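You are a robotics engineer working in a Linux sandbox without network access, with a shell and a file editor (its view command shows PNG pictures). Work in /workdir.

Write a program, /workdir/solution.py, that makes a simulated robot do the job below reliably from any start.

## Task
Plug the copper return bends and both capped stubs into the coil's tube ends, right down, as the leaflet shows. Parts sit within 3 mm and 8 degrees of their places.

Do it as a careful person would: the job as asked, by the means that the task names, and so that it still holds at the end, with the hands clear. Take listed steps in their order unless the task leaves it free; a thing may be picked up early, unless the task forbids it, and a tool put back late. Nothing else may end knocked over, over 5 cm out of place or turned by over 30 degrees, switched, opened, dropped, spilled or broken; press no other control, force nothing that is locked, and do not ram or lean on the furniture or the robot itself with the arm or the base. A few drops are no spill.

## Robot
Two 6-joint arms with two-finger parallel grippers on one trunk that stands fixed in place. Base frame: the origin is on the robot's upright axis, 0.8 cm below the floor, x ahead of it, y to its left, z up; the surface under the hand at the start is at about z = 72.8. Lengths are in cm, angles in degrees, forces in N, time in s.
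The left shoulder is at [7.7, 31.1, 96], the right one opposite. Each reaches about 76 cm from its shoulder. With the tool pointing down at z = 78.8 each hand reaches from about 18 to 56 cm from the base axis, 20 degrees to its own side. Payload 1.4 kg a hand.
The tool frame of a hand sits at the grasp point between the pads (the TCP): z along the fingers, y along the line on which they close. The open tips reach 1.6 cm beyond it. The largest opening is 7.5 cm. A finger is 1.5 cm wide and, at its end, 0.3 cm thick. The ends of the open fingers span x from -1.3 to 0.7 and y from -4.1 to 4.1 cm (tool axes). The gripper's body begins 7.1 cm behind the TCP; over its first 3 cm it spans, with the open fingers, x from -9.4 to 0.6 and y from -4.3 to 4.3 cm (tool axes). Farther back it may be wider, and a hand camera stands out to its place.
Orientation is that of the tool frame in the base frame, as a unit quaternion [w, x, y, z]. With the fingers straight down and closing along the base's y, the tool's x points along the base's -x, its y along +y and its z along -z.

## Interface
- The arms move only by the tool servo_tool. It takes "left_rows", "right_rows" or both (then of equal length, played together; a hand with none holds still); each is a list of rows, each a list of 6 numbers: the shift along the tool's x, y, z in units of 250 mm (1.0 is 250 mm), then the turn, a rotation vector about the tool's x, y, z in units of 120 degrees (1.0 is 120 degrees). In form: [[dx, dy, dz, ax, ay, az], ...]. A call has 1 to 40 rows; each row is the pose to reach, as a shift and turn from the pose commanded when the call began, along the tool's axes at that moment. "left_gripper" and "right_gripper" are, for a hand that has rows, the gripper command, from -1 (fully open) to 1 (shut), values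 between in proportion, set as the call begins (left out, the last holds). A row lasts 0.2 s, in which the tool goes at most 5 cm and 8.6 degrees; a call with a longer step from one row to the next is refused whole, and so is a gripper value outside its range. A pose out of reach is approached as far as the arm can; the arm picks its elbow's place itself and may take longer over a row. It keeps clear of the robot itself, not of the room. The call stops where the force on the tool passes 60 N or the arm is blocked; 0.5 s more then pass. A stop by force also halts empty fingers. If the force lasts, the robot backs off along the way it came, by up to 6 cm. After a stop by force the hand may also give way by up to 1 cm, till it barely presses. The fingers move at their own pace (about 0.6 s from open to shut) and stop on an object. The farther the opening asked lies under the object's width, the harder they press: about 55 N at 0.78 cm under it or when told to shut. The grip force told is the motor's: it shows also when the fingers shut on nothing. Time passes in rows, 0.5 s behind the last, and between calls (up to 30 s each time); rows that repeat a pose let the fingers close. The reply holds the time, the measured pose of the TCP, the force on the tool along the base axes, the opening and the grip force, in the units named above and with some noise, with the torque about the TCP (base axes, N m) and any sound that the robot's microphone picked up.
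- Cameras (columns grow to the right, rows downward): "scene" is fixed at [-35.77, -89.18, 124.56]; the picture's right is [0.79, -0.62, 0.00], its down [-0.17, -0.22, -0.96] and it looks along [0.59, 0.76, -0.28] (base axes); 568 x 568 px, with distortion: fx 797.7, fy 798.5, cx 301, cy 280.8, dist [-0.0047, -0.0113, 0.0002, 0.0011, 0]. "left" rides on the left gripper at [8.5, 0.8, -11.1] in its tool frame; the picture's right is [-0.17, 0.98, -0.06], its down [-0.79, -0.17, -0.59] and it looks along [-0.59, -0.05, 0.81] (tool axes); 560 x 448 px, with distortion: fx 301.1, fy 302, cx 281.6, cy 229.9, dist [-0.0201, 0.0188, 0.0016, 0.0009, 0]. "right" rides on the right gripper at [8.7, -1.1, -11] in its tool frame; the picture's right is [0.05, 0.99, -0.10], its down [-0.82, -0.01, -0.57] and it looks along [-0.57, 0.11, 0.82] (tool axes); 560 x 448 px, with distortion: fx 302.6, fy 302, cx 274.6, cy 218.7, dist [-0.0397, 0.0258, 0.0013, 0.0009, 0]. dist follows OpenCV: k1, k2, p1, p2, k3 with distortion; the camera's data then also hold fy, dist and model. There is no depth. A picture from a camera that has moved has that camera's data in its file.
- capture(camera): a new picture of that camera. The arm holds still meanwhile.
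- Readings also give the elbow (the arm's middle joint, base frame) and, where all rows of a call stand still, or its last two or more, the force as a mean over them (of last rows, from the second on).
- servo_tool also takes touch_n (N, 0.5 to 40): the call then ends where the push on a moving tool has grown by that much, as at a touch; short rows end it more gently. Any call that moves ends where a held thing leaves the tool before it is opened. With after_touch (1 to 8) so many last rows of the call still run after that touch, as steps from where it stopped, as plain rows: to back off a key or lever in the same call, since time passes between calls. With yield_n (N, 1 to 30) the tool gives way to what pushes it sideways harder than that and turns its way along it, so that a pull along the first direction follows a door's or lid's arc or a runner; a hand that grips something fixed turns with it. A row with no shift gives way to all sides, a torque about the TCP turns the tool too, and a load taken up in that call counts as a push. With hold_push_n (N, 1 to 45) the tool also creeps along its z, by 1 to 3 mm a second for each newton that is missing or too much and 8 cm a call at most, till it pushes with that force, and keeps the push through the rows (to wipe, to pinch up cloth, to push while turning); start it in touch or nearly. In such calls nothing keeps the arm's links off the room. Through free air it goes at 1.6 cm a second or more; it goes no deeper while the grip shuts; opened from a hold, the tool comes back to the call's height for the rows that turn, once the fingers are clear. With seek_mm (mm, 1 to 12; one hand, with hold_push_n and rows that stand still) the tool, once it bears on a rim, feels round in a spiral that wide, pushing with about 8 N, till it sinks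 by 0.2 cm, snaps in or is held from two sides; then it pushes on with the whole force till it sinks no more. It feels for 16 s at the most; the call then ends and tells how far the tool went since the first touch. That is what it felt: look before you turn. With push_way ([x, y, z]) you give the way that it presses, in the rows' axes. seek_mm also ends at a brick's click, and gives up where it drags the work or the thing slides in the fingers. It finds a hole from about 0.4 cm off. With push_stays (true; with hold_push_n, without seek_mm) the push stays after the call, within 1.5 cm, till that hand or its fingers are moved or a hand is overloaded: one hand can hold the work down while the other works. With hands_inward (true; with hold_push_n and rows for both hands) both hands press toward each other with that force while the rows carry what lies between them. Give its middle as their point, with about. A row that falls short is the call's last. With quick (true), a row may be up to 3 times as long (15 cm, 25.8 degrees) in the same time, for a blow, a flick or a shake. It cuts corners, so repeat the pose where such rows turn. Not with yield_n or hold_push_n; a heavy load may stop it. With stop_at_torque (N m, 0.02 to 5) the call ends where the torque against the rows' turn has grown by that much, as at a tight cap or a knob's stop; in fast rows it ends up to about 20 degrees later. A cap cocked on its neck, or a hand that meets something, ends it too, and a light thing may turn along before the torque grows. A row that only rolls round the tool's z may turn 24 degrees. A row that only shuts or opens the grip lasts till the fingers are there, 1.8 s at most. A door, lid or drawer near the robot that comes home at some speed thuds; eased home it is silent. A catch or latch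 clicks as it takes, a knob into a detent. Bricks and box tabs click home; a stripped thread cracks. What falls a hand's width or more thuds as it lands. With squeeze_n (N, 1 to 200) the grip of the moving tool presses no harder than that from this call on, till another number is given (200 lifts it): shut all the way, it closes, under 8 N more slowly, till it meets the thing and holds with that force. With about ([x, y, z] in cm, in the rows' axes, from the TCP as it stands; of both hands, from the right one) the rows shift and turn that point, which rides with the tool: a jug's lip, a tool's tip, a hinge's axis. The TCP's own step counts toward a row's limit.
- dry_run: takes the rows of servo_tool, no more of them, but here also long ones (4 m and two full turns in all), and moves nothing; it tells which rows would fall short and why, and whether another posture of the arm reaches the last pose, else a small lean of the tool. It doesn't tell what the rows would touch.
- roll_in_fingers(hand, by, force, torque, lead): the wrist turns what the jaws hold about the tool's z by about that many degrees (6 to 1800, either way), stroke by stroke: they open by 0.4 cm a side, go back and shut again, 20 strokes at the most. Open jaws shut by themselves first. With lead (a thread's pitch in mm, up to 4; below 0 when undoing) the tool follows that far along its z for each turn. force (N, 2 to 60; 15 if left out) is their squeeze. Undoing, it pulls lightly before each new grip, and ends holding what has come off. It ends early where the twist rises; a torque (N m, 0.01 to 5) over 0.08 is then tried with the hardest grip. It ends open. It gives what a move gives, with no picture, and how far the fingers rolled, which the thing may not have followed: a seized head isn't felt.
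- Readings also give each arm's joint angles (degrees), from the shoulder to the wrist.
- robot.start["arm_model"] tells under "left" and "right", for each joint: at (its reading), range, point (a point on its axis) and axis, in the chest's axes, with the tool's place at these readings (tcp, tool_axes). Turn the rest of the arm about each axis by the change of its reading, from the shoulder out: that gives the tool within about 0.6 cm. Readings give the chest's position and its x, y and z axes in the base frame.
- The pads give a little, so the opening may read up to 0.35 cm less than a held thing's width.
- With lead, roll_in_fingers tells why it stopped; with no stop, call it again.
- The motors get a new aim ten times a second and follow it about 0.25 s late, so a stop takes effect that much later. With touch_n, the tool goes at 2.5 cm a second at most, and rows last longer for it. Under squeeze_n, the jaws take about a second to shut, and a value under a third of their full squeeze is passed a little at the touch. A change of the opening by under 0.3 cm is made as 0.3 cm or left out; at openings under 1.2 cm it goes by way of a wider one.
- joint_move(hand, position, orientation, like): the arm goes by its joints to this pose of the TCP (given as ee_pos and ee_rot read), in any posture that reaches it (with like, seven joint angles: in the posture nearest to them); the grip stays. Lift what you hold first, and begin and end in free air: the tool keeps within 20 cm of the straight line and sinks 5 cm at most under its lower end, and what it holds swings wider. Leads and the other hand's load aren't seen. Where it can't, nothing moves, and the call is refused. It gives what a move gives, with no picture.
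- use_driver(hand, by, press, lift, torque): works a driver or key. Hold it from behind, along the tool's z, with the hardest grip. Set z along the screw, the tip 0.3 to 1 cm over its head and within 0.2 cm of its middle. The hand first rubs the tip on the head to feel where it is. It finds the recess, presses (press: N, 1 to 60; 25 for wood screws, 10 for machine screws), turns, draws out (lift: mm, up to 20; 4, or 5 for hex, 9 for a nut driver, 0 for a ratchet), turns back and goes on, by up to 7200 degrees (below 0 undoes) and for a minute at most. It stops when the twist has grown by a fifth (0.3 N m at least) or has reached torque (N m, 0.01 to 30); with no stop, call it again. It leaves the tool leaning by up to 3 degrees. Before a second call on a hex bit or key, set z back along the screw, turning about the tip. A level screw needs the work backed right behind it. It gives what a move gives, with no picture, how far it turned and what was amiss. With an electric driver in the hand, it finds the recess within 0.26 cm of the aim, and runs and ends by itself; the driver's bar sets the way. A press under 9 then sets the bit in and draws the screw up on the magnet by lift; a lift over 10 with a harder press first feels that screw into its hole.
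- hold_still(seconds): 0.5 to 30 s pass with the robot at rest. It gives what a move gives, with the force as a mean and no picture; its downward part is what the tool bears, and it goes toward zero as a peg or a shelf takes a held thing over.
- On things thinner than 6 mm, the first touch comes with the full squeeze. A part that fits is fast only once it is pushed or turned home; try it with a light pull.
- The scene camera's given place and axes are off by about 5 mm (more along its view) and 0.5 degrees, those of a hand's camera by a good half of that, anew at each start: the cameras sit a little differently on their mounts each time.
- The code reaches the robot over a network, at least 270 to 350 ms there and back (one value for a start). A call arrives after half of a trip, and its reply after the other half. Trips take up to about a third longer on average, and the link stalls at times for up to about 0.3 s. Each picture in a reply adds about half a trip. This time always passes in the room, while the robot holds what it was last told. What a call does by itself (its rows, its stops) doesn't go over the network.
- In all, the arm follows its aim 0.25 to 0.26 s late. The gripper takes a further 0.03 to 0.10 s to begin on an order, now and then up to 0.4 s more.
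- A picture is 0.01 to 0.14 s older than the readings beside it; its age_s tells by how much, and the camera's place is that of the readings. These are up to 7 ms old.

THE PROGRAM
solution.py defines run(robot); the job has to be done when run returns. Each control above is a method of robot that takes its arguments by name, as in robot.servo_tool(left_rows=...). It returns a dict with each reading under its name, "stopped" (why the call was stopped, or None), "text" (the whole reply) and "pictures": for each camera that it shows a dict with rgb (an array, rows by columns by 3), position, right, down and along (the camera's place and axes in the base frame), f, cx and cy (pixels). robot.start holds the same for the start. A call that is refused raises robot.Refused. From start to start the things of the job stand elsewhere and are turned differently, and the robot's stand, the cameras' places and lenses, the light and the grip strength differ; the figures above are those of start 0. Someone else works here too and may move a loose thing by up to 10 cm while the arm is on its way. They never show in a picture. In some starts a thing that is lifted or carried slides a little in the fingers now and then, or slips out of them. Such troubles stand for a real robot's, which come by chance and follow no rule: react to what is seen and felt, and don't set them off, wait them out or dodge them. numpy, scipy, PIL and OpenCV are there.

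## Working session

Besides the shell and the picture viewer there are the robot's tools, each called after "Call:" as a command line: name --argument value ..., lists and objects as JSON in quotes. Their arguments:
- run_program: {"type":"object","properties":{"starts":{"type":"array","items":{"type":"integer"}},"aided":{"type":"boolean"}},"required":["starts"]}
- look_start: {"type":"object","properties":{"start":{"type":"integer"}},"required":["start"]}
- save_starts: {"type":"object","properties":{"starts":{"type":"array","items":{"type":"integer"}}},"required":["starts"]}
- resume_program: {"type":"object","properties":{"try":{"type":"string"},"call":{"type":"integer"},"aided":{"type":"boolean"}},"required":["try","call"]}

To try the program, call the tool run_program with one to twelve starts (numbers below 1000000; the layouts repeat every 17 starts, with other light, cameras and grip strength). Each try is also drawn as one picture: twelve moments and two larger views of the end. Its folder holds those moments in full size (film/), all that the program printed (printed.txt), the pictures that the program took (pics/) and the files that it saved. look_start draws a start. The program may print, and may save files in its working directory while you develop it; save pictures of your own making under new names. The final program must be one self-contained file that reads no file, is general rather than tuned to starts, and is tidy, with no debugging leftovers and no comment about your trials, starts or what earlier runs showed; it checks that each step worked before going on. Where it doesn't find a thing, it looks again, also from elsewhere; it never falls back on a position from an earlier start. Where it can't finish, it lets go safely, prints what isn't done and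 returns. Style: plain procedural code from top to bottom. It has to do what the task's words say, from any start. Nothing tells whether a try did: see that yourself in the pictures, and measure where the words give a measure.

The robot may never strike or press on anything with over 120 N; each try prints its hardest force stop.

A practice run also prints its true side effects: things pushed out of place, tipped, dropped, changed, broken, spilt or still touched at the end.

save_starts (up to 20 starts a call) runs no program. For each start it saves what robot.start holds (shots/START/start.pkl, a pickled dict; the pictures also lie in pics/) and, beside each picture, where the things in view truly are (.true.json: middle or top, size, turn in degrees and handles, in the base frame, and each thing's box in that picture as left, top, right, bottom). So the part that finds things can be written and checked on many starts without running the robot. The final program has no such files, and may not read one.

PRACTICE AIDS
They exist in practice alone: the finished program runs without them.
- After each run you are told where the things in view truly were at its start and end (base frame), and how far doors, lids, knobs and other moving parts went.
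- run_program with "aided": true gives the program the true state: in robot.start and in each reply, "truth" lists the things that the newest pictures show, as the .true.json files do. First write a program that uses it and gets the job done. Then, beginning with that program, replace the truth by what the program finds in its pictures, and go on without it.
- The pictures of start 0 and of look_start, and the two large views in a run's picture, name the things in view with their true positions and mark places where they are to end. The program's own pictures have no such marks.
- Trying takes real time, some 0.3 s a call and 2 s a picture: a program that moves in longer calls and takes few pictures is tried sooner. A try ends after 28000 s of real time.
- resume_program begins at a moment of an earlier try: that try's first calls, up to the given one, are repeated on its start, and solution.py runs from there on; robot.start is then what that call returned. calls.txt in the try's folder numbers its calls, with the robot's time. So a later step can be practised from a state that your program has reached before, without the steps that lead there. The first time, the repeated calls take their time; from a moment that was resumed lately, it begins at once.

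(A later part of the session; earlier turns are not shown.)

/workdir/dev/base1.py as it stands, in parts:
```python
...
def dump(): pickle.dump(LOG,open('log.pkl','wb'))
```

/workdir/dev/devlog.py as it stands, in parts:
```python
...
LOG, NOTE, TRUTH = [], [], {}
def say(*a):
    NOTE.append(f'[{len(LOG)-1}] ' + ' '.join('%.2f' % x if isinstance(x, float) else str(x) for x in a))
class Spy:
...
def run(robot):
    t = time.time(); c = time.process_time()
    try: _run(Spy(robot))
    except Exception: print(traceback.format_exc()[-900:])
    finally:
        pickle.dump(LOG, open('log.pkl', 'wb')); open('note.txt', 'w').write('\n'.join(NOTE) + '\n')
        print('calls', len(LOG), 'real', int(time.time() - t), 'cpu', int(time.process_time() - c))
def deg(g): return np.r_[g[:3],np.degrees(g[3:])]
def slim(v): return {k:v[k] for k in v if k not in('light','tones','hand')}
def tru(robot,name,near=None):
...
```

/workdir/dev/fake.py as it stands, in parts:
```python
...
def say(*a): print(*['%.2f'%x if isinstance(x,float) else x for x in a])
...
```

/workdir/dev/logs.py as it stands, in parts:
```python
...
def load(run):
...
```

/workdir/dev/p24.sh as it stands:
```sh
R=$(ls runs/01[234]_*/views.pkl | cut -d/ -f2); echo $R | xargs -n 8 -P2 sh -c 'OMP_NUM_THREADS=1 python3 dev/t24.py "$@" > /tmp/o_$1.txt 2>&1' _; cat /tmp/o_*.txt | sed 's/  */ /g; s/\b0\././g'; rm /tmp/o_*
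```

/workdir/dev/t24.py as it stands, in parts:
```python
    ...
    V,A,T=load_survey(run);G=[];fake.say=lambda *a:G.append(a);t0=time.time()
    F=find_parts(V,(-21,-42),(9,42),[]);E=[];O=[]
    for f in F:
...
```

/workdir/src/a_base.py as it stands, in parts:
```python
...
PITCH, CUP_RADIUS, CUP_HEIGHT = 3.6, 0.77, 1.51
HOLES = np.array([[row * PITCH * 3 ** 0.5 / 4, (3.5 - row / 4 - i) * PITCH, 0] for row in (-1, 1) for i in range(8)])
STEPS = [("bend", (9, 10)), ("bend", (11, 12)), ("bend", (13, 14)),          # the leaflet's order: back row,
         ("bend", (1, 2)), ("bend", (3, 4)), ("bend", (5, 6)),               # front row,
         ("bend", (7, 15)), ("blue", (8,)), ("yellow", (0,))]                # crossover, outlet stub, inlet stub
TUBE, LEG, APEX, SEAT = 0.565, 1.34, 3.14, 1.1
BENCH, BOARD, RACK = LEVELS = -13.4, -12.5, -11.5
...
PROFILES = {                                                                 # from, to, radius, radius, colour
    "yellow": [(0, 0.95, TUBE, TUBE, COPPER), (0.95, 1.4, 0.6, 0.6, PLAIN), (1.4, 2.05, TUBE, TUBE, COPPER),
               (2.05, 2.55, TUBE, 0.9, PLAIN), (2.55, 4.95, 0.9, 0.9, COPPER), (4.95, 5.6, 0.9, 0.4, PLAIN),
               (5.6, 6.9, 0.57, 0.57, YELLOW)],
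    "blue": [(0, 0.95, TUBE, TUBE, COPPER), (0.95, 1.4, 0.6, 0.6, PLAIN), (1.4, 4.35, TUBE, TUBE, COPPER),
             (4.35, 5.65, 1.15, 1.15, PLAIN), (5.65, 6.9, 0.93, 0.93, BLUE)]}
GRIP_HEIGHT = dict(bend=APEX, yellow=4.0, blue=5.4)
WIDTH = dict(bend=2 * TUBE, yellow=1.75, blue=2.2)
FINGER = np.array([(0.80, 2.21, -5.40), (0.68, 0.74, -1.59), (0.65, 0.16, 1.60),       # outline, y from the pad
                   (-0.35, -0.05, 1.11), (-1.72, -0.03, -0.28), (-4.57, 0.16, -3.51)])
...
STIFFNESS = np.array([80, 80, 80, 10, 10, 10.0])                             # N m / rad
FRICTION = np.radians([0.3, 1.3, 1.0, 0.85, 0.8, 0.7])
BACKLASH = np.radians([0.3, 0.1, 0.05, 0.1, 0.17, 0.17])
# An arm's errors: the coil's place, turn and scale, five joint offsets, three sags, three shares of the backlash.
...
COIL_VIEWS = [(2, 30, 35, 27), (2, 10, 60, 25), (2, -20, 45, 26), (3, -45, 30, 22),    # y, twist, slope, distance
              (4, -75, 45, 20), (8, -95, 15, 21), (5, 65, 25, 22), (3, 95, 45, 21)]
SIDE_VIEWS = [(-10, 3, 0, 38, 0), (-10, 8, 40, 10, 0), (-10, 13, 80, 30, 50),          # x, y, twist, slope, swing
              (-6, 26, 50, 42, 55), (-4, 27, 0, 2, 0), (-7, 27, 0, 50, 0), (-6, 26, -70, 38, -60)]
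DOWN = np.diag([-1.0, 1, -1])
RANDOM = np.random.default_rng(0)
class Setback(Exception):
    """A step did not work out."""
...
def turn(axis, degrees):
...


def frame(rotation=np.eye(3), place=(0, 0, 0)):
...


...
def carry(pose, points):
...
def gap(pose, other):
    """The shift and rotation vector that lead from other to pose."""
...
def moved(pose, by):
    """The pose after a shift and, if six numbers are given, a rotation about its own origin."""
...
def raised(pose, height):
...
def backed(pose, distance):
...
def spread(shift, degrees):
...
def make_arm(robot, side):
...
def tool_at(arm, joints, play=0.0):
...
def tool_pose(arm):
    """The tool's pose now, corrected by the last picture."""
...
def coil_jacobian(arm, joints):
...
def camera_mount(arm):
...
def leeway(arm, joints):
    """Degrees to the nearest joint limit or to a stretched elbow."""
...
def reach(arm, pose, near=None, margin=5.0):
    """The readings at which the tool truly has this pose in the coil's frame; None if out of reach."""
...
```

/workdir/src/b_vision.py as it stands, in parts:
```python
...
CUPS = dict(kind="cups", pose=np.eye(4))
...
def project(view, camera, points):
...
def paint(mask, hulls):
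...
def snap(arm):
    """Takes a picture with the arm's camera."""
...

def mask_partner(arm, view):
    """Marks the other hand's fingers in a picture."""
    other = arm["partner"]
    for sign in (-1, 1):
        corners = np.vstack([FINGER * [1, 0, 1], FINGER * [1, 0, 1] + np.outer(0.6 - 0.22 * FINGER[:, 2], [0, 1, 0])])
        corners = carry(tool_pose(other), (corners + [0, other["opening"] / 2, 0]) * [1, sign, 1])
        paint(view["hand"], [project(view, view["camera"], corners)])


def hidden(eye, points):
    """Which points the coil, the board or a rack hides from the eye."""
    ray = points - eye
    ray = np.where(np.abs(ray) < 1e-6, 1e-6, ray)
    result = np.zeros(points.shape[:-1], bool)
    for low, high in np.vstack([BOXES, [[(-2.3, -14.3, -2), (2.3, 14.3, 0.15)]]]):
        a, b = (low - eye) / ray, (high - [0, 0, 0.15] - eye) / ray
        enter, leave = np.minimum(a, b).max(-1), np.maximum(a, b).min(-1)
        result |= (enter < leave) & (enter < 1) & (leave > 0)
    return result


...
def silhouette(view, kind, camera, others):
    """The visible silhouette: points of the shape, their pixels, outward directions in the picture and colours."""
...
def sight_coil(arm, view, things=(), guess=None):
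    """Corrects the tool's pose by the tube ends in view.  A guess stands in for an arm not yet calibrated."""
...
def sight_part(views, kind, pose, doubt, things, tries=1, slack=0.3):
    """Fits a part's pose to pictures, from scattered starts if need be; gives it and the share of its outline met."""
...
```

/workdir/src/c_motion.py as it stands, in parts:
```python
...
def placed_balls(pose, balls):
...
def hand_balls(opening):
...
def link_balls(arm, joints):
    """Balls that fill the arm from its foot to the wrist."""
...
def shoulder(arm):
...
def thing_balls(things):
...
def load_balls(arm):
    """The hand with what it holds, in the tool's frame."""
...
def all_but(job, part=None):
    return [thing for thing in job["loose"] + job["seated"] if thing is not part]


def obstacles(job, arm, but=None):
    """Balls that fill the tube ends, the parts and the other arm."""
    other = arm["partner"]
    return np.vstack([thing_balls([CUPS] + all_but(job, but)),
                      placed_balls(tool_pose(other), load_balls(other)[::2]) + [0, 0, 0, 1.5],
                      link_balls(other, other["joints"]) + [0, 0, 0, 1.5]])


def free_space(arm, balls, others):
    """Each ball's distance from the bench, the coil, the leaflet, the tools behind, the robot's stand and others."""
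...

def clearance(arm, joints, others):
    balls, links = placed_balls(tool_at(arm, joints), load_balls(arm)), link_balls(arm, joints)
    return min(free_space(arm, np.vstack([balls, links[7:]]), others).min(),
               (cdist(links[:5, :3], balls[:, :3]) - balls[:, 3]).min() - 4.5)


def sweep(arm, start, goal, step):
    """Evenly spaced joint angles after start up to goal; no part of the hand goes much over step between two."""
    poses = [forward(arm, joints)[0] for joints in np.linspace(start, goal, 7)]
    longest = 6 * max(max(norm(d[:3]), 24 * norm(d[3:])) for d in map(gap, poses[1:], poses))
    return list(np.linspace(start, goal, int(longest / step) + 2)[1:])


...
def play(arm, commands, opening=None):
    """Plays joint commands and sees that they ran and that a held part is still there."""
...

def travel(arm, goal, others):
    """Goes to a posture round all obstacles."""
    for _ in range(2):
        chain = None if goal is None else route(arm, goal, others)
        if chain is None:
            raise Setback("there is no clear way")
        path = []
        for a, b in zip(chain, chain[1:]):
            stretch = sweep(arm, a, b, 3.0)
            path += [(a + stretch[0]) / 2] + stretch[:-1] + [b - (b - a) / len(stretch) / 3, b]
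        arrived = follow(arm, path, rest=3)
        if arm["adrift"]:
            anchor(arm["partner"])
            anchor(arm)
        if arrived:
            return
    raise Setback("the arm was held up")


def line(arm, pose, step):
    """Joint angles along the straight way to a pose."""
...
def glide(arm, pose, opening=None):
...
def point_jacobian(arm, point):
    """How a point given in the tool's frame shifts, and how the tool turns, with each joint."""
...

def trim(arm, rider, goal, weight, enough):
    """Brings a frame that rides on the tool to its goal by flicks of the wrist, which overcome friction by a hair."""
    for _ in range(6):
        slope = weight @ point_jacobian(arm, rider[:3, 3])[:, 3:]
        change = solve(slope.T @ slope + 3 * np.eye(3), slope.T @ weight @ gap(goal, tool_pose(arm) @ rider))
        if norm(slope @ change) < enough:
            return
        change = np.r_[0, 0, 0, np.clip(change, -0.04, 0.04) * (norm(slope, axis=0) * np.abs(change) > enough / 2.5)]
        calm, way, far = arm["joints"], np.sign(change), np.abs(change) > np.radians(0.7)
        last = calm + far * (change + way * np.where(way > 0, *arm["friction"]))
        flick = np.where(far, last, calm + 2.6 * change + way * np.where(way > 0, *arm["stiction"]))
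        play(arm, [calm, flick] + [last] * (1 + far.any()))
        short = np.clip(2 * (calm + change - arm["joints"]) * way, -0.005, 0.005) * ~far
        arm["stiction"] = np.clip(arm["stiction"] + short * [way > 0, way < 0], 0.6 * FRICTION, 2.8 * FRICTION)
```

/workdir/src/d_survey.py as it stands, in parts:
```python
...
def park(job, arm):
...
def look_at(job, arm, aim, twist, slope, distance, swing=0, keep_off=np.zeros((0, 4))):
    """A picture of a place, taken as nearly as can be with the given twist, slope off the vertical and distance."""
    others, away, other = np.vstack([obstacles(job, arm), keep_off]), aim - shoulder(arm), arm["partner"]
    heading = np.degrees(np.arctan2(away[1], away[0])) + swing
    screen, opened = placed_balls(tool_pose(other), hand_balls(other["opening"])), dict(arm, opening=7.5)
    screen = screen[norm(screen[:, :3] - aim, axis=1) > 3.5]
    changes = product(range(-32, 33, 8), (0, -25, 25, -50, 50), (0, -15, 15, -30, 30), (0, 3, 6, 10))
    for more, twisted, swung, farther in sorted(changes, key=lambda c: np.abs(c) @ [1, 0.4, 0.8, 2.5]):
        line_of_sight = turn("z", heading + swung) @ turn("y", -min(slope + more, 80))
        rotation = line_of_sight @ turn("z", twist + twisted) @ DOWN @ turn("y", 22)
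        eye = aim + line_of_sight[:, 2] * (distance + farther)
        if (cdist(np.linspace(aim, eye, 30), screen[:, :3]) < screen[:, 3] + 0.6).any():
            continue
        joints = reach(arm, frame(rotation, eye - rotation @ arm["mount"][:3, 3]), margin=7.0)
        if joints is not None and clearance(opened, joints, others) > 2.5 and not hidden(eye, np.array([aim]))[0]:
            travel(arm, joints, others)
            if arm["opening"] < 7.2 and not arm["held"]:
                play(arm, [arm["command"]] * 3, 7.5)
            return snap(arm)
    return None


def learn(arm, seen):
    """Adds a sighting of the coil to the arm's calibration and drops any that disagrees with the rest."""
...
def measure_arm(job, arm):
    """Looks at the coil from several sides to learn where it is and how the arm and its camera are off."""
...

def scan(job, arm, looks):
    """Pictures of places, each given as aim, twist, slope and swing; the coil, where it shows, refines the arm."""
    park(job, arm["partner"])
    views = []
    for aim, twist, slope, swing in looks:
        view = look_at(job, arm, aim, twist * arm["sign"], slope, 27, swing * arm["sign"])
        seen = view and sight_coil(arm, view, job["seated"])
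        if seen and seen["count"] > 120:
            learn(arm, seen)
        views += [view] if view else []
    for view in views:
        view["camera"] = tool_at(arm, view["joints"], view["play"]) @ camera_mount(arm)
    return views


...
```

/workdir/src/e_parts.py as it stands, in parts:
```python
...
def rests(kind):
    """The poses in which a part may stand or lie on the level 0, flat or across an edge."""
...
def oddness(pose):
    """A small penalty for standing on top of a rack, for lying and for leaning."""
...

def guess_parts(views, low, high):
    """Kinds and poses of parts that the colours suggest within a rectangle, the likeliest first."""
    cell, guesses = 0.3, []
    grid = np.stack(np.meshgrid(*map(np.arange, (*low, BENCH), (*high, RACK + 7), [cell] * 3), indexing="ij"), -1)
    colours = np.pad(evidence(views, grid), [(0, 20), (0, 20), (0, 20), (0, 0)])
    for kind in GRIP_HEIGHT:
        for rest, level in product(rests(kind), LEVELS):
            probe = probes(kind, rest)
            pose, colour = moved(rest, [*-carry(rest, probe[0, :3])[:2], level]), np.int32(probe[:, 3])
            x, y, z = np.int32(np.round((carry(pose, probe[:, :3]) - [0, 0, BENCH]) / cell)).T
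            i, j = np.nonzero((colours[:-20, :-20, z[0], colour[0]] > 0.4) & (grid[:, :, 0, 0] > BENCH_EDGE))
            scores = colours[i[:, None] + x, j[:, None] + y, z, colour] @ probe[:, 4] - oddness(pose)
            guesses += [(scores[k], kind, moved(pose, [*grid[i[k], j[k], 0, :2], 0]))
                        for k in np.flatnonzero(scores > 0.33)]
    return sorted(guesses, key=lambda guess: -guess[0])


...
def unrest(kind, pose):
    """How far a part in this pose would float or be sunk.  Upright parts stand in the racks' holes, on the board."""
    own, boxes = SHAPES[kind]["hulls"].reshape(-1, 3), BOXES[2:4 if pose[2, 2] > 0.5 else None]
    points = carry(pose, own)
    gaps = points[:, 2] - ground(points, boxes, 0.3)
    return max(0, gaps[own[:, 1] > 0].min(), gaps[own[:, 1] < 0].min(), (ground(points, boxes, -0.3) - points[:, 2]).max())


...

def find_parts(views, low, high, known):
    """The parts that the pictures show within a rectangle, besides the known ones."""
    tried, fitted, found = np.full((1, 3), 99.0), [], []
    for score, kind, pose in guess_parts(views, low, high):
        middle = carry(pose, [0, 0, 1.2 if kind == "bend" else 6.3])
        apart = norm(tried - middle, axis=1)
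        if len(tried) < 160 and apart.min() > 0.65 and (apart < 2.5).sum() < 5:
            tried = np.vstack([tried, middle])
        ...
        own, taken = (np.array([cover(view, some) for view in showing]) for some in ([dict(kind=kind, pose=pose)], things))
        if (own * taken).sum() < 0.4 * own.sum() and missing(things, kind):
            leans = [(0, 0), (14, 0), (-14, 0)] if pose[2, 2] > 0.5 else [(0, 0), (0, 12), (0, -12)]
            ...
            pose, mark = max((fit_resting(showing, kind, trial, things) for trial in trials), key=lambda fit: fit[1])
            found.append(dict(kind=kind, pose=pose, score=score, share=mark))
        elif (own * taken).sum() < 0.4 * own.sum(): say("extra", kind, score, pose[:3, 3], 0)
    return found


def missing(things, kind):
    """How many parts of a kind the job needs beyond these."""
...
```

```bash
cd /workdir && sed -i 's/ground(points, boxes, 0.3)/ground(points, boxes, 0.35)/; s/ground(points, boxes, -0.3)/ground(points, boxes, -0.45)/' src/e_parts.py && cat > src/f_plan.py <<'E'


# ---------------------------------------------------------------- choosing parts and grips

def make_grip(kind, pitch, inset, cost, roll=0, along=0):
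    """The tool's pose in the part's frame.

    The tool is pitched about its closing line, rolled about the tube and led along the arc by these angles;
    the part lies by inset behind the fingertips.
    """
    rotation, centre = turn("y", roll) @ turn("z", 90) @ DOWN @ turn("y", -pitch), frame(place=(0, 0, LEG))
    contact = FINGER[2] * [1, 0, 1] - inset * np.array([0.55, 0, 0.83])
    pose = centre @ frame(turn("x", along)) @ inv(centre) @ frame(rotation, [0, 0, GRIP_HEIGHT[kind]] - rotation @ contact)
    return dict(pose=pose, cost=cost, name=(roll, pitch, along, round(inset, 1)))


def bend_grips():
    grips = []
    for pitch, sign in product(range(-18, 58, 15), (1, -1)):
        slant, cost = np.cos(np.radians(pitch - 33)), ((pitch - 12) / 30) ** 2
        grips += [make_grip("bend", pitch, (1.35 - roll / 160) / slant, cost + roll / 25, sign * roll)
                  for roll in (0, 24, 36, 48, 60, 75)[sign < 0:]]
        grips += [make_grip("bend", pitch, depth / slant, cost + extra + abs(along) / 50, sign * roll, along)
                  for roll, depth, extra in ((90, 0.5, 4), (79, 0.35, 5)) for along in (0, 22, -22, 44, -44, 62, -62)]
    return grips


GRIPS = dict(bend=bend_grips(), **{kind: [make_grip(kind, pitch, 1.45 if pitch < 70 else 0.85, ((pitch - 16) / 30) ** 2)
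                                          for pitch in range(-8, 100, 8)] for kind in PROFILES})


def alike(kind, pose):
    """The poses in which a part looks the same."""
    return [pose @ frame(turn("z", angle)) for angle in range(0, 360, 180 if kind == "bend" else 15)]


def seat_of(step):
    kind, holes = step
    along = HOLES[holes[0]] - HOLES[holes[-1]]
    return dict(kind=kind, pose=frame(turn("z", np.degrees(np.arctan2(-along[0], along[1]))),
                                      HOLES[list(holes)].mean(0) - [0, 0, SEAT]))


def strain(arm, tool, kind, others, lift, give=0.0):
    """How tight it is to hold a part with the tool there, to draw back from it and to lift it; inf if impossible."""
    if tool[2, 2] > 0.1 + give:
        return np.inf
    balls, room, postures = hand_balls(WIDTH[kind] + GAPE), np.inf, [None]
    for distance in (0, 1.5, 4):
        free = free_space(arm, placed_balls(backed(tool, distance), balls), others)
        room = min(room, (free + 0.2 + give - 0.075 * norm(balls[:, :3], axis=1)).min())
        if room < 0:
            return np.inf
    for pose in (tool, backed(tool, 4), raised(tool, lift)):
        postures.append(reach(arm, pose, postures[-1], 6 - 10 * give))
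        if postures[-1] is None or link_room(arm, postures[-1], placed_balls(pose, balls), others) < 0.8:
            return np.inf
    inward = max(0, postures[1][0] * arm["axes"][0, 2] * -arm["sign"])
    return 0.35 / (room + 0.15) + 25 / min(leeway(arm, joints) for joints in postures[1:]) + inward ** 2


def holds(arm, thing, others, lift):
    """For each grip on a part: its strain, and which of the part's like poses suits it best."""
    kind, poses = thing["kind"], alike(thing["kind"], thing["pose"])
    table = np.array([[strain(arm, pose @ grip["pose"], kind, others, lift) for pose in poses] for grip in GRIPS[kind]])
    return table.min(1), [poses[i] for i in table.argmin(1)]


def pick_holds(job, part):
    if "holds" not in part:
        part["holds"] = [holds(arm, part, thing_balls([CUPS] + all_but(job, part)), LIFT) for arm in job["arms"]]
    return np.array([strains for strains, _ in part["holds"]]) + [grip["cost"] for grip in GRIPS[part["kind"]]]


def seat_holds(job, number):
    seat = job["seats"][number]
    if "holds" not in seat:
        seat["holds"] = [holds(arm, seat, thing_balls([CUPS] + job["seats"][:number]), HOVER) for arm in job["arms"]]
    return np.array([strains for strains, _ in seat["holds"]])


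def choose(job, chance):
    """The arm, the part, its like pose and the grip for the next seat, such that the later seats get parts too.

    Some chance varies the choice.  Also tells whether that grip serves at the seat or has to be changed on the way.
    """
    number = len(job["seated"])
    kind = STEPS[number][0]
    parts = [part for part in job["loose"] if part["kind"] == kind]
    if not parts:
        raise Setback("no part for the next place was found")
    picks = np.array([pick_holds(job, part) + part["doubt"] for part in parts])
    picks += chance * RANDOM.random(picks.shape)
    seats = np.array([seat_holds(job, n) for n in range(number, len(STEPS)) if STEPS[n][0] == kind])
    costs = picks + np.minimum(seats, 60)[:, None]
    best = np.minimum(costs.min((2, 3)), 100)
    best[0] += 1000 * (best[0] == 100)
    rows, columns = linear_sum_assignment(best[:len(parts)])
    if best[0, columns[0]] > 100:
        raise Setback("no part can be gripped")
    side, grip = np.unravel_index(costs[0, columns[0]].argmin(), seats[0].shape)
    part = parts[columns[0]]
    say("PLAN", number, kind, job["arms"][side]["side"], part["pose"][:3, 3].round(), round(part["pose"][2, 2], 1), GRIPS[kind][grip]["name"], picks[columns[0], side, grip] - GRIPS[kind][grip]["cost"], seats[0, side, grip])
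    return job["arms"][side], part, part["holds"][side][1][grip], GRIPS[kind][grip]["pose"], seats[0, side, grip] < 60
E
python3 - <<'E'
s=open('/workdir/src/c_motion.py').read()
old=s[s.index("def clearance"):s.index("def sweep")]
new='''def link_room(arm, joints, hand, others):
    """How far the forearm is from all things, and the hand's balls from the upper arm."""
    links = link_balls(arm, joints)
    return min(free_space(arm, links[7:], others).min(), (cdist(links[:5, :3], hand[:, :3]) - hand[:, 3]).min() - 4.5)


def clearance(arm, joints, others):
    hand = placed_balls(tool_at(arm, joints), load_balls(arm))
    return min(free_space(arm, hand, others).min(), link_room(arm, joints, hand, others))


'''
s=s.replace(old,new);open('/workdir/src/c_motion.py','w').write(s)
s=open('/workdir/src/a_base.py').read()
s=s.replace("FINGER = np","GAPE, LIFT, HOVER = 1.2, 2.5, 4.5                                            # spare opening; heights over rest and seat\nFINGER = np");open('/workdir/src/a_base.py','w').write(s)
s=open('/workdir/src/e_parts.py').read()
s=s.replace(" and missing(things, kind):",":").replace("score=score, share=mark))","doubt=30 * max(0, 0.7 - mark), share=mark))").replace('''        elif (own * taken).sum() < 0.4 * own.sum(): say("extra", kind, score, pose[:3, 3], 0)\n''','');open('/workdir/src/e_parts.py','w').write(s)
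E
sed -i "s/;E=\[\];O=\[\]/;E=[];O=[]\n    if len(F)<9: F+=find_parts(V,(-21,-42),(9,42),F);say('second')\n    pickle.dump(F,open(f'runs\/{run}\/parts.pkl','wb'))/" dev/t24.py; sh dev/p24.sh | grep -v "^== [0-9]* 9 "
cat > dev/t27.py <<'E'
import sys,time;sys.path.insert(0,'dev')
import fake
from fake import *
for run in sys.argv[1:]:
    A=pickle.load(open(f'runs/{run}/views.pkl','rb'))[1];arms=[A['left'],A['right']];G=[];fake.say=lambda *a:G.append(a);t0=time.time()
    job=dict(arms=arms,loose=pickle.load(open(f'runs/{run}/parts.pkl','rb')),seated=[],seats=[seat_of(s) for s in STEPS])
    for n in range(9):
        try: arm,part,*_=choose(job,0)
        except Setback as e: print(e);break
        job['loose']=[p for p in job['loose'] if p is not part];job['seated'].append(job['seats'][n])
        for p in job['loose']:
            if norm(gap(p['pose'],part['pose'])[:3])<9: p.pop('holds',0)
    print(run[9:],int(time.time()-t0),'s:',' '.join(f"{g[3][0]}{'L'*int(g[5]<.5)}({g[6][0]},{g[6][1]}{','+str(g[6][2]) if g[6][2] else ''}){g[7]:.0f}+{g[8]:.0f}" for g in G))
E
sed 's/t24/t27/' dev/p24.sh > dev/p27.sh; sh dev/p27.sh
```

```text
second
 bend [ -7. -30. -13.] err [-.6 . . ] tilt 89 91 dyaw -47 [1. .57]
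 bend [ -6. -18. -11.] err [ .2 -.1 . ] tilt 0 0 dyaw -7 [1. .75]
 bend [ 4. -30. -12.] err [-.1 -.1 -.4] tilt 90 99 dyaw 1 [1. .72]
 bend [ -1. -29. -12.] err [-.1 -. .3] tilt 89 78 dyaw -1 [1. .67]
 bend [ -2. 23. -11.] err [-.3 .1 . ] tilt 0 0 dyaw -8 [1. .59]
0 12 s: l(24,12)1+1 l(0,27)2+2 r(0,27)1+1 l(0,12)1+2 l(0,27)2+2 r(0,27)1+1 r(24,-3)1+1 l(0,32)2+1 l(0,32)2+1
10 10 s: l(0,27)1+2 rL(-79,12,-22)2+3 r(-24,27)3+1 l(0,27)1+1 l(0,27)1+2 r(0,27)1+1 rL(-79,-3,44)7+2 l(0,32)2+1 l(0,32)2+1
11 11 s: l(36,12)1+1 l(36,27)1+1 r(-24,27)1+1 rL(-90,12)1+2 l(24,27)1+1 r(-24,27)1+1 r(24,12)1+1 l(0,40)2+1 l(0,40)1+1
12 13 s: l(24,12)1+1 l(24,27)1+1 r(-24,27)2+1 rL(-90,42,-22)1+3 l(0,42)1+1 r(0,27)1+1 r(0,12)1+1 r(0,32)1+1 r(0,32)1+2
13 11 s: l(24,27)1+1 r(-24,27)1+1 r(-24,12)2+1 l(24,12)1+1 l(24,27)1+1 lL(90,12)2+3 r(0,27)1+2 l(0,48)2+1 l(0,40)2+1
2 12 s: l(24,12)1+1 l(24,27)1+1 r(-24,12)1+1 l(0,27)1+2 l(0,27)1+2 r(0,27)1+2 r(0,27)1+1 l(0,40)2+1 l(0,32)1+1
3 12 s: l(0,-18)1+2 r(-24,27)1+2 r(0,42)1+1 l(0,12)1+1 l(0,12)1+2 rL(-79,12)2+2 r(36,12)4+1 l(0,24)2+1 l(0,24)1+1
4 11 s: l(-24,-3)2+2 l(24,27)2+1 r(-36,27)1+1 l(-24,-3)1+2 l(24,27)2+1 r(-24,27)1+1 l(0,42)1+1 l(0,40)2+1 l(0,32)2+1
6 13 s: l(24,27)1+1 r(0,42)2+1 r(0,-18)1+2 l(24,12)1+1 r(0,27)2+2 lL(90,12)1+3 r(0,27)2+1 r(0,40)1+1 r(0,32)1+2
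8 12 s: l(24,12)1+1 l(24,12)1+1 r(0,27)1+2 l(0,12)1+2 l(0,27)1+1 r(0,27)1+1 r(24,12)1+1 l(0,40)2+1 l(0,24)2+1
9 11 s: l(36,12)1+1 r(-24,27)1+1 r(-24,27)1+1 l(24,12)1+1 l(24,27)1+1 r(-24,12)1+1 rL(79,12)3+1 r(0,56)1+1 l(0,40)2+1
1 12 s: l(36,12)1+1 r(0,42)1+1 r(0,27)1+1 l(0,27)2+2 l(0,42)1+1 r(0,27)1+1 r(0,12)1+2 l(0,40)2+1 l(0,32)2+1
15 12 s: l(24,27)1+1 r(0,27)1+2 r(0,27)1+1 l(24,12)5+1 l(0,42)1+2 r(0,27)1+1 r(0,27)1+1 r(0,32)1+1 r(0,32)1+2
16 12 s: l(24,27)1+1 r(-24,27)1+1 r(-24,12)1+1 l(24,12)1+1 l(24,27)1+1 r(0,27)1+2 r(0,27)1+1 l(0,40)2+1 l(0,40)1+1
5 12 s: l(-24,-18)1+2 l(24,12)1+1 l(36,12)2+1 l(-24,-3)1+1 l(0,27)1+2 r(-24,42)1+1 r(36,12)1+1 l(0,32)1+1 l(0,32)1+1
```

```bash
cd /workdir && cat > src/g_handle.py <<'E'


# ---------------------------------------------------------------- picking up and putting down

def set_loose(job, parts, changed):
    """Replaces the list of loose parts; the grips on those near the change have to be thought over."""
    job["loose"] = parts
    for part in parts:
        if norm(gap(part["pose"], changed["pose"])[:3]) < 14:
            part.pop("holds", None)


def held_pose(arm):
    return tool_pose(arm) @ arm["held"]["pose"]


def let_go(arm, kind):
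    """Takes the load off the arm, opens the fingers a little and draws them back."""
    arm["held"] = None
    play(arm, [arm["joints"]] * 3, WIDTH[kind] + GAPE)
    glide(arm, backed(tool_pose(arm), 4))


def pick(job, arm, part, pose, grip):
    """Takes a part, looking at it again and again on the way in."""
    park(job, arm["partner"])
    kind, others = part["kind"], obstacles(job, arm)
    for distance in (10, 4, 1.8, 0):
        goal = reach(arm, backed(pose @ grip, distance), margin=3.0)
        if distance < 4:
            glide(arm, backed(pose @ grip, distance))
        elif distance == 4 or (goal is not None and clearance(dict(arm, opening=3.5), goal, others) > 2):
            travel(arm, goal, others, WIDTH[kind] + GAPE)
        else:
            continue
        doubt = spread((0.4, 0.4, 0.05), (0.3, 0.3, 4)) if distance > 3 else spread((0.2, 0.2, 0.04), (0.2, 0.2, 1))
        view = snap(arm)
        seen, share = sight_part([view], kind, pose, doubt, all_but(job, part), 6 if distance > 3 else 1)
        say("part", distance, deg(gap(seen, pose))[[0, 1, 2, 5]], share, "tool", deg(gap(inv(backed(seen @ grip, distance)) @ tool_pose(arm), np.eye(4))), keep("pick", kind, [view], seen))
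        if share > 0.45:
            pose = seen
        elif distance > 3:
            raise Setback("a part is not where it was seen")
    axes = (pose @ grip)[:3, :3].T
    trim(arm, np.eye(4), pose @ grip, np.diag([0.8, 1, 0.3, 1, 1, 2]) @ block_diag(axes, axes), 0.12)
    if pose[2, 2] < 0.5 and pose[2, 3] < RACK + 2:
        sink(arm, 0.4 + max(0, gap(tool_pose(arm), pose @ grip)[2]))
    else:
        relax(arm)
    play(arm, [arm["command"]] * 4, 0)
    say("grip", arm["opening"], deg(gap(inv(pose @ grip) @ tool_pose(arm), np.eye(4))))
    if abs(arm["opening"] - WIDTH[kind]) > 0.5:
        let_go(arm, kind)
        raise Setback("a grip missed its part")
    set_loose(job, [other for other in job["loose"] if other is not part], part)
    arm["held"] = dict(kind=kind, pose=inv(grip))
    glide(arm, raised(tool_pose(arm), LIFT))


def spare_place(job, arm):
    """A free pose on the board for the held part, at best one from which it can be taken straight to its seat."""
    kind, others, options = arm["held"]["kind"], obstacles(job, arm), []
    poses = rests(kind)
    poses += [pose for pose in poses if pose[2, 2] > 0.999] * (10 if kind == "bend" else 40)
    for _ in range(1500):
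        like = alike(kind, poses[RANDOM.integers(len(poses))])
        part = dict(kind=kind, pose=moved(like[RANDOM.integers(len(like))], [*RANDOM.uniform((-13, -16), (-7, 16)), BOARD]), doubt=0)
        balls = thing_balls([part])
        if cdist(balls[:, :3], others[:, :3]).min() > 3 and -14 < balls[:, 0].min() and balls[:, 0].max() < -6.5:
            cost = strain(arm, part["pose"] @ inv(arm["held"]["pose"]), kind, others, LIFT, 0.3)
            options += [(cost + 100 * oddness(part["pose"]), part)] * bool(cost < np.inf)
    if not options:
        raise Setback("there is no place to put the part down")
    seat = seat_holds(job, open_seats(job)[0])
    options = sorted(options, key=lambda option: option[0])[:40:4]
    return min(options, key=lambda option: option[0] + min(60, (pick_holds(job, option[1]) + seat).min()))[1]


def put_down(job, arm):
    park(job, arm["partner"])
    part = spare_place(job, arm)
    tool = part["pose"] @ inv(arm["held"]["pose"])
    say("PUT", part["pose"][:3, 3], part["pose"][2, 2])
    travel(arm, reach(arm, raised(tool, LIFT), margin=3.0), obstacles(job, arm))
    glide(arm, raised(tool, 0.6))
    sink(arm, 0.6 + gap(tool_pose(arm), tool)[2])
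    relax(arm)
    set_loose(job, job["loose"] + [part], part)
    let_go(arm, part["kind"])


# ---------------------------------------------------------------- plugging in

def two_views(job, things):
    """A picture from each hand, located by the tube ends in it."""
    views = [snap(arm) for arm in job["arms"]]
    for arm, view in zip(job["arms"], views):
        masked = dict(view, hand=with_partner(arm, view))
        seen = sight_coil(arm, masked, things)
        view["camera"], view["seen"] = masked["camera"], seen and (round(float(seen["share"]), 2), seen["count"])
    return [dict(view, hand=with_partner(arm, view)) for arm, view in zip(job["arms"], views)]


def sight_held(job, arm, doubt, tries):
    """Measures how the part sits in the fingers; gives the share of its outline that was met."""
    kind, expected = arm["held"]["kind"], arm["held"]["pose"]
    views = two_views(job, job["seated"] + [dict(kind=kind, pose=held_pose(arm))])
    pose, share = sight_part(views, kind, held_pose(arm), doubt, job["seated"], tries)
    if share < 0.7:
        pose, share = max((pose, share + 0.05), sight_part(views, kind, held_pose(arm), spread(0.4, 14), job["seated"], 40),
                          key=lambda found: found[1])
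    say("held", deg(gap(pose, held_pose(arm))), share, [v["seen"] for v in views], keep("held", kind, views, pose))
    if share > 0.55:
        arm["held"]["pose"] = inv(tool_pose(arm)) @ pose
    return share


def seat_for(job, arm, seat, near=None):
    """That like pose of the seat which suits the grip best, as it is now."""
    others, poses = thing_balls([CUPS] + all_but(job)), alike(seat["kind"], seat["pose"])
    costs = [strain(arm, pose @ inv(arm["held"]["pose"]), seat["kind"], others, HOVER if near is None else 2.5, 0.3)
             + (0 if near is None else 8 * norm(gap(pose, near)[3:])) for pose in poses]
    if min(costs) == np.inf or (near is not None and norm(gap(poses[np.argmin(costs)], near)[3:]) > 0.6):
        raise Setback("the part sits badly in the fingers")
    return poses[np.argmin(costs)]


def watch(job, arm, goal):
    """Brings the other hand's camera to where it sees the seat and the held part well."""
    hand = placed_balls(goal @ inv(arm["held"]["pose"]), hand_balls(3))
    for slope, swing in ((68, 0), (52, 25), (52, -25)):
        view = look_at(job, arm["partner"], goal[:3, 3] + [0, 0, 3], 0, slope, 25, swing, hand)
        if view and sight_held(job, arm, spread(0.3, 6), 16) > 0.62:
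            return
    raise Setback("the held part could not be measured")


def align(job, arm, goal):
    """Sets the part's ends on the line along which the shoulder will lower them onto the goal."""
    for _ in range(5):
        sight_held(job, arm, spread(0.1, 2), 1)
        rider = arm["held"]["pose"]
        x, y, z = point_jacobian(arm, rider[:3, 3])[:3, 1]
        weight = block_diag([[1, 0, -x / z], [0, 1, -y / z]], [0, 0, PITCH / 2 * (arm["held"]["kind"] == "bend")])
        say("  off", weight @ gap(held_pose(arm), goal), deg(gap(held_pose(arm), goal))[2:5])
        if norm(weight @ gap(goal, held_pose(arm))) < 0.08:
            return
        trim(arm, rider, goal, weight, 0.04)


def is_home(pose, goal, tolerance):
    off = gap(pose, goal)
    return off[2] < tolerance and norm(off[:2]) < 0.5 and pose[2, 2] > np.cos(np.radians(9))


def insert(job, arm, goal, nudge):
    """Lowers the part into the tube ends and, once it has entered, pushes it home; tells whether it got there."""
    glide(arm, raised(goal, SEAT + 0.9) @ inv(arm["held"]["pose"]))
    align(job, arm, moved(goal, [*nudge, SEAT]))
    sink(arm, held_pose(arm)[2, 3] + 0.9)
    for force in (0, 8, 14, 21):
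        if force:
            push(arm, carry(arm["held"]["pose"], [0, 0, APEX]), force)
            relax(arm)
        sight_held(job, arm, spread(0.15, 3), 2)
        say("  push", force, deg(gap(held_pose(arm), goal)), true_off(arm, goal))
        if force and is_home(held_pose(arm), goal, 0.15):
            break
        if held_pose(arm)[2, 3] > -0.3 and (force or norm(gap(held_pose(arm), goal)[:2]) > 0.25):
            return False
    return is_home(held_pose(arm), goal, 0.55)


def check_seat(job, seat, views):
    """Sees whether a part sits right down in its seat; if not, that seat is open again."""
    things = [other for other in job["seated"] if other is not seat]
    share = sight_part(views, seat["kind"], seat["pose"], spread(0.01, 0.5), things, slack=0.05)[1]
    pose, best = sight_part(views, seat["kind"], seat["pose"], spread(0.4, 8), things, 12)
    say("  check", share, best, deg(gap(pose, seat["pose"])), true_off(job["arms"][0], seat["pose"], seat["kind"]), keep("check", seat["kind"], views, pose))
    if best < 0.5 or (share < best - 0.1 and not is_home(pose, seat["pose"], 0.3)):
        job["seated"] = things
        job["loose"] += [dict(kind=seat["kind"], pose=pose, doubt=0)] * bool(best > 0.5)
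        raise Setback("a part does not sit in its place")


def plug(job, arm, seat):
    goal = seat_for(job, arm, seat)
    travel(arm, reach(arm, raised(goal, HOVER) @ inv(arm["held"]["pose"]), margin=3.0), obstacles(job, arm))
    watch(job, arm, goal)
    for nudge in ((0, 0), (0, 0), (0.16, 0), (-0.16, 0), (0, 0.16), (0, -0.16)):
        goal = seat_for(job, arm, seat, goal)
        if insert(job, arm, goal, nudge):
            break
        glide(arm, raised(tool_pose(arm), 2.5 - held_pose(arm)[2, 3]))
    else:
        raise Setback("the part would not go in")
    job["seated"].append(seat)
    let_go(arm, seat["kind"])
    check_seat(job, seat, two_views(job, job["seated"]))
E
cat > src/h_run.py <<'E'


# ---------------------------------------------------------------- the job

def survey(job):
    """Finds all loose parts anew, looking farther afield while some are missing."""
    job["loose"] = [part for part in job["loose"] if on_coil(part)]
    views, kept = [], job["loose"]
    for looks in (SIDE_VIEWS, WIDER_VIEWS):
        for arm in job["arms"]:
            check_arm(job, arm)
            views += scan(job, arm, looks)
        found = []
        for _ in range(2):
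            found += find_parts(views, job["seated"] + kept + found)
            job["loose"] = kept + found
            say("FOUND", *[(p["kind"][0], p["pose"][:3, 3].round(1).tolist(), round(float(p["pose"][2, 2]), 2), round(float(p["share"]), 2)) for p in found], keep_survey(job, views))
            if all(missing(all_but(job), kind) <= 0 for kind in GRIPS):
                return


def inspect(job):
    """Looks over the finished coil, from each end with the hand of that side."""
    for arm in job["arms"]:
        park(job, arm)
    for arm in job["arms"]:
        look_at(job, arm, (0, 3 * arm["sign"], 2), 0, 58, 32)
    views = two_views(job, job["seated"])
    for seat in job["seats"]:
        if sum(len(silhouette(view, seat["kind"], inv(seat["pose"]) @ view["camera"], 0)[0]) for view in views) > 50:
            check_seat(job, seat, views)


def work(job, chance):
    """Goes on with the job from whatever state it is in."""
    for arm in job["arms"]:
        if arm["held"]:
            put_down(job, arm)
    if open_seats(job):
        survey(job)
    for _ in range(2 * len(STEPS)):
        if not open_seats(job):
            return inspect(job)
        arm, part, pose, grip, direct = choose(job, chance)
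        pick(job, arm, part, pose, grip)
        if direct:
            plug(job, arm, open_seats(job)[0])
            chance = 0
        else:
            put_down(job, arm)
    raise Setback("no grip was found that serves at the seat")


def finish(job):
    """Sets down what is still held and takes the hands clear."""
    for arm in sorted(job["arms"], key=lambda arm: not arm["held"]):
        for action in (put_down, park):
            try:
                if arm["held"] or action is park:
                    action(job, arm)
            except Setback as trouble:
                print(f"The {arm['side']} hand is not clear: {trouble}.")


def run(robot):
    left, right = make_arm(robot, "left"), make_arm(robot, "right")
    left["partner"], right["partner"] = right, left
    job = dict(arms=[left, right], loose=[], seated=[], seats=[seat_of(step) for step in STEPS])
    setbacks = []
    while len(setbacks) < 16 and setbacks.count(len(job["seated"])) < 6:
        try:
            work(job, 2 * max(0, setbacks.count(len(job["seated"])) - 0.5))
            break
        except Setback as trouble:
            print(f"Setback with {len(job['seated'])} parts in: {trouble}.")
            say("SETBACK", trouble)
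            setbacks.append(len(job["seated"]))
    finish(job)
    for seat in open_seats(job):
        print(f"Not done: {NAMES[seat['kind']]} in tube ends {seat['holes']}.")
    print(f"{len(job['seated'])} of {len(STEPS)} parts are in place.")
E
python3 - <<'E'
import re
def sub(f,*pairs):
    s=open('/workdir/src/'+f).read()
    for a,b in pairs:
        if isinstance(a,tuple): a=s[s.index(a[0]):s.index(a[1]) if a[1] else None]
        assert a in s,a
        s=s.replace(a,b)
    open('/workdir/src/'+f,'w').write(s)
open('/workdir/dev/ed.py','w').write('''def sub(f,*pairs):
    s=open('/workdir/src/'+f).read()
    for a,b in pairs:
        if isinstance(a,tuple):
            i=s.index(a[0]);a=s[i:s.index(a[1],i) if a[1] else None]
        assert s.count(a)==1,(s.count(a),a)
        s=s.replace(a,b)
    open('/workdir/src/'+f,'w').write(s)
''')
sub('a_base.py',("DOWN = np",'''WIDER_VIEWS = [(-8, 38, 0, 45, -20), (-6, 38, 30, 10, 0), (4, 34, 0, 35, 25), (6, 24, 0, 25, -35), (6, 20, 0, 8, 0),
               (-12, 18, 0, 45, -45), (-10, 0, 0, 45, -35), (-9, 5, 0, 50, 35)]
DOWN = np'''),("TUBE, LEG",'''NAMES = dict(bend="return bend", blue="blue capped outlet stub", yellow="yellow capped inlet stub")
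TUBE, LEG'''))
sub('b_vision.py',(("def mask_partner","def hidden"),'''def with_partner(arm, view):
    """A picture's mask of the hand, with the other hand's fingers added."""
    other, mask = arm["partner"], view["hand"].copy()
    corners = np.vstack([FINGER * [1, 0, 1], FINGER * [1, 0, 1] + np.outer(0.6 - 0.22 * FINGER[:, 2], [0, 1, 0])])
    for sign in (-1, 1):
        points = carry(tool_pose(other), (corners + [0, other["opening"] / 2, 0]) * [1, sign, 1])
        if ((points - view["camera"][:3, 3]) @ view["camera"][:3, 2]).min() > 2:
            paint(mask, [project(view, view["camera"], points)])
    return mask


'''))
sub('c_motion.py',('''def travel(arm, goal, others):
    """Goes to a posture round all obstacles."""
''','''def travel(arm, goal, others, opening=None):
    """Goes to a posture round all obstacles."""
    if opening is not None and abs(opening - arm["opening"]) > 0.3:
        play(arm, [arm["command"]] * 3, opening)
'''),(("def trim",None),'''def trim(arm, rider, goal, weight, enough):
    """Brings a frame that rides on the tool to its goal by flicks of the joints that overcome friction by a hair."""
    for _ in range(6):
        jacobian = point_jacobian(arm, rider[:3, 3])
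        slope, miss = weight @ jacobian, weight @ gap(goal, tool_pose(arm) @ rider)
        change = solve(slope.T @ slope + np.diag(RELUCTANCE) + 0.02 * np.outer(jacobian[2], jacobian[2]), slope.T @ miss)
        change = np.clip(change, -0.04, 0.04) * (norm(slope, axis=0) * np.abs(change) > enough / 2.5)
        if norm(slope @ change) < enough:
            return
        calm, way, far = arm["joints"], np.sign(change), np.abs(change) > np.radians(0.7)
        last = calm + far * (change + way * np.where(way > 0, *arm["friction"]))
        flick = np.where(far, last, calm + 2.6 * change + way * np.where(way > 0, *arm["stiction"]))
        play(arm, [calm, flick] + [last] * (1 + far.any()))
        say("    trim", np.degrees(change), np.degrees(arm["joints"] - calm))
        short = np.clip(2 * (calm + change - arm["joints"]) * way, -0.005, 0.005) * ~far
        arm["stiction"] = np.clip(arm["stiction"] + short * [way > 0, way < 0], 0.6 * FRICTION, 2.8 * FRICTION)


def sink(arm, depth):
    """Lowers the tool slowly by the shoulder alone; what it meets on the way is only touched."""
    change, shoulder_only = depth / -coil_jacobian(arm, arm["joints"])[2, 1], np.eye(6)[1]
    shares = [*np.linspace(0, 1, int(depth / 0.4) + 2)[1:], 1]
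    play(arm, [arm["joints"] + shoulder_only * (share * change + arm["friction"][0, 1]) for share in shares])


def push(arm, point, force):
    """Presses straight down at a point of the tool's frame, by winding each soft joint up for its torque."""
    torques = point_jacobian(arm, point)[2] / 100 * -force
    command = line(arm, raised(tool_pose(arm), -0.2), 1)[-1] + torques / STIFFNESS
    play(arm, [(command + arm["command"]) / 2] + [command] * 3)


def relax(arm):
    play(arm, [(arm["joints"] + arm["command"]) / 2, arm["joints"]])
'''),('''    return [thing for thing in job["loose"] + job["seated"] if thing is not part]
''','''    return [thing for thing in job["loose"] + job["seated"] if thing is not part]


def open_seats(job):
    return [seat for seat in job["seats"] if not any(seat is taken for taken in job["seated"])]


def on_coil(part):
    return part["pose"][2, 3] > -4
'''))
sub('a_base.py',("BACKLASH = ","RELUCTANCE = [900, 1e6, 150, 3, 3, 3]                                        # to use a joint for fine moves\nBACKLASH = "))
sub('d_survey.py',(('    others, away, other = np.vstack([obstacles(job, arm), keep_off])','    screen = screen['),'''    others, away = np.vstack([obstacles(job, arm), keep_off + [0, 0, 0, 1.5]]), aim - shoulder(arm)
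    heading, other, opened = np.degrees(np.arctan2(away[1], away[0])) + swing, arm["partner"], dict(arm, opening=7.5)
    screen = np.vstack([placed_balls(tool_pose(other), hand_balls(other["opening"])), keep_off, keep_off[-1:] * [1, 1, 1, 2]])
'''),(("def scan(",None),'''def check_arm(job, arm):
    """Measures an arm that has not been measured yet, or that no longer finds the coil where it was."""
    if len(arm["sightings"]) < 5:
        return measure_arm(job, arm)
    park(job, arm["partner"])
    for y, twist, slope, distance in COIL_VIEWS[:3]:
        view = look_at(job, arm, (0, y * arm["sign"], 0.1), twist * arm["sign"], slope, distance)
        if view and sight_coil(arm, view, all_but(job)) and norm(arm["fix"][:3]) < 0.8:
            return
    measure_arm(job, arm)


def scan(job, arm, looks):
    """Pictures of places on the arm's own side; the coil, where it shows, refines the arm's calibration."""
    views, sign = [], arm["sign"]
    for x, y, twist, slope, swing in looks + RANDOM.normal(0, [0.5, 0.5, 4, 2, 4], np.shape(looks)):
        view = look_at(job, arm, (x, y * sign, -11), twist * sign, slope, 27, swing * sign)
        seen = view and sight_coil(arm, view, job["seated"])
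        if seen and seen["count"] > 120:
            learn(arm, seen)
        views += [view] if view else []
    for view in views:
        view["camera"] = tool_at(arm, view["joints"], view["play"]) @ camera_mount(arm)
        say(view.update(side=arm["side"]))
    return views
'''))
sub('e_parts.py',('def guess_parts(views, low, high):','def guess_parts(views):'),(' within a rectangle, the',', the'),("(*low, BENCH), (*high, RACK + 7)","(-21, -48, BENCH), (10, 48, RACK + 7)"),('def find_parts(views, low, high, known)','def find_parts(views, known)'),(' within a rectangle, besides',' besides'),('guess_parts(views, low, high)','guess_parts(views)'))
sub('f_plan.py',('return dict(kind=kind, pose=frame(turn("z", np.degrees(np.arctan2(-along[0], along[1]))),\n                                      HOLES','return dict(kind=kind, holes=holes, pose=frame(turn("z", np.degrees(np.arctan2(-along[0], along[1]))),\n                                                   HOLES'),
(("def seat_holds","def choose"),'''def seat_holds(job, seat):
    if "holds" not in seat:
        earlier = job["seats"][:STEPS.index((seat["kind"], seat["holes"]))]
        seat["holds"] = [holds(arm, seat, thing_balls([CUPS] + earlier + job["seated"]), HOVER) for arm in job["arms"]]
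    return np.array([strains for strains, _ in seat["holds"]])


'''),('''    number = len(job["seated"])
    kind = STEPS[number][0]
    parts = [part for part in job["loose"] if part["kind"] == kind]
''','''    kind = open_seats(job)[0]["kind"]
    parts = [part for part in job["loose"] if part["kind"] == kind]
    parts = list(filter(on_coil, parts)) or parts
'''),("seat_holds(job, n) for n in range(number, len(STEPS)) if STEPS[n][0] == kind",'seat_holds(job, seat) for seat in open_seats(job) if seat["kind"] == kind'),('say("PLAN", number,','say("PLAN", len(job["seated"]),'))
s=open('/workdir/dev/devlog.py').read()
s=s.replace("def say(*a):\n","KEPT = []\ndef say(*a):\n    a = [x for x in a if x is not None]\n    if not a or a[0] == 'guess': return\n").replace("pickle.dump(LOG, open('log.pkl', 'wb'));","pickle.dump(KEPT, open('kept.pkl', 'wb')); pickle.dump([(n, k, r if isinstance(r, str) or n in ('start', 'capture') else dict(r, pictures={}), t) for n, k, r, t in LOG], open('log.pkl', 'wb'));")
s+='''def keep(tag,kind,views,pose): KEPT.append((len(LOG)-1,tag,kind,[dict(slim(v),hand=np.packbits(v['hand']>0)) for v in views],pose))
def keep_survey(job,views):
    TRUTH['n']=TRUTH.get('n',-1)+1
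    pickle.dump(([(v['side'],slim(v)) for v in views],{a['side']:{k:a[k] for k in a if k not in('robot','partner')} for a in job['arms']}),open('views%s.pkl'%(TRUTH['n'] or ''),'wb'))
def true_off(arm,goal,kind=None):
    rb=arm['robot'];kind=kind or arm['held']['kind']
    if not rb.truth or not tru(rb,'evap'): return None
    c=tru(rb,'evap')[0];sc=c['size'][0]/32.75;C=frame(turn('z',c['yaw']+90),np.r_[c['centre'][:2],c['foot_top_z'][1]]);mid=carry(goal,[0,0,1.85 if kind=='bend' else 3.47])
    t=tru(rb,kind,carry(C,sc*mid))
    return t and 'TRUE %s %s'%(carry(inv(C),t[0]['centre'])/sc-mid,t[0]['tilt'])
'''
open('/workdir/dev/devlog.py','w').write(s)
E
dev/build.sh; python3 -m pyflakes solution.py 2>&1 | head; df -h /workdir | tail -1; du -sh runs; du -sh runs/011_start5/*
```

```text
1542 solution.py
python3.13: No module named pyflakes
/dev/vda        252G  3.9G   78G   5% /
2.1G	runs
8.0K	runs/011_start5/calls.txt
2.2M	runs/011_start5/film
1.2M	runs/011_start5/film.png
55M	runs/011_start5/held.pkl
103M	runs/011_start5/log.pkl
16K	runs/011_start5/note.txt
47M	runs/011_start5/pics
4.0K	runs/011_start5/printed.txt
56K	runs/011_start5/solution.py
5.8M	runs/011_start5/views.pkl
```

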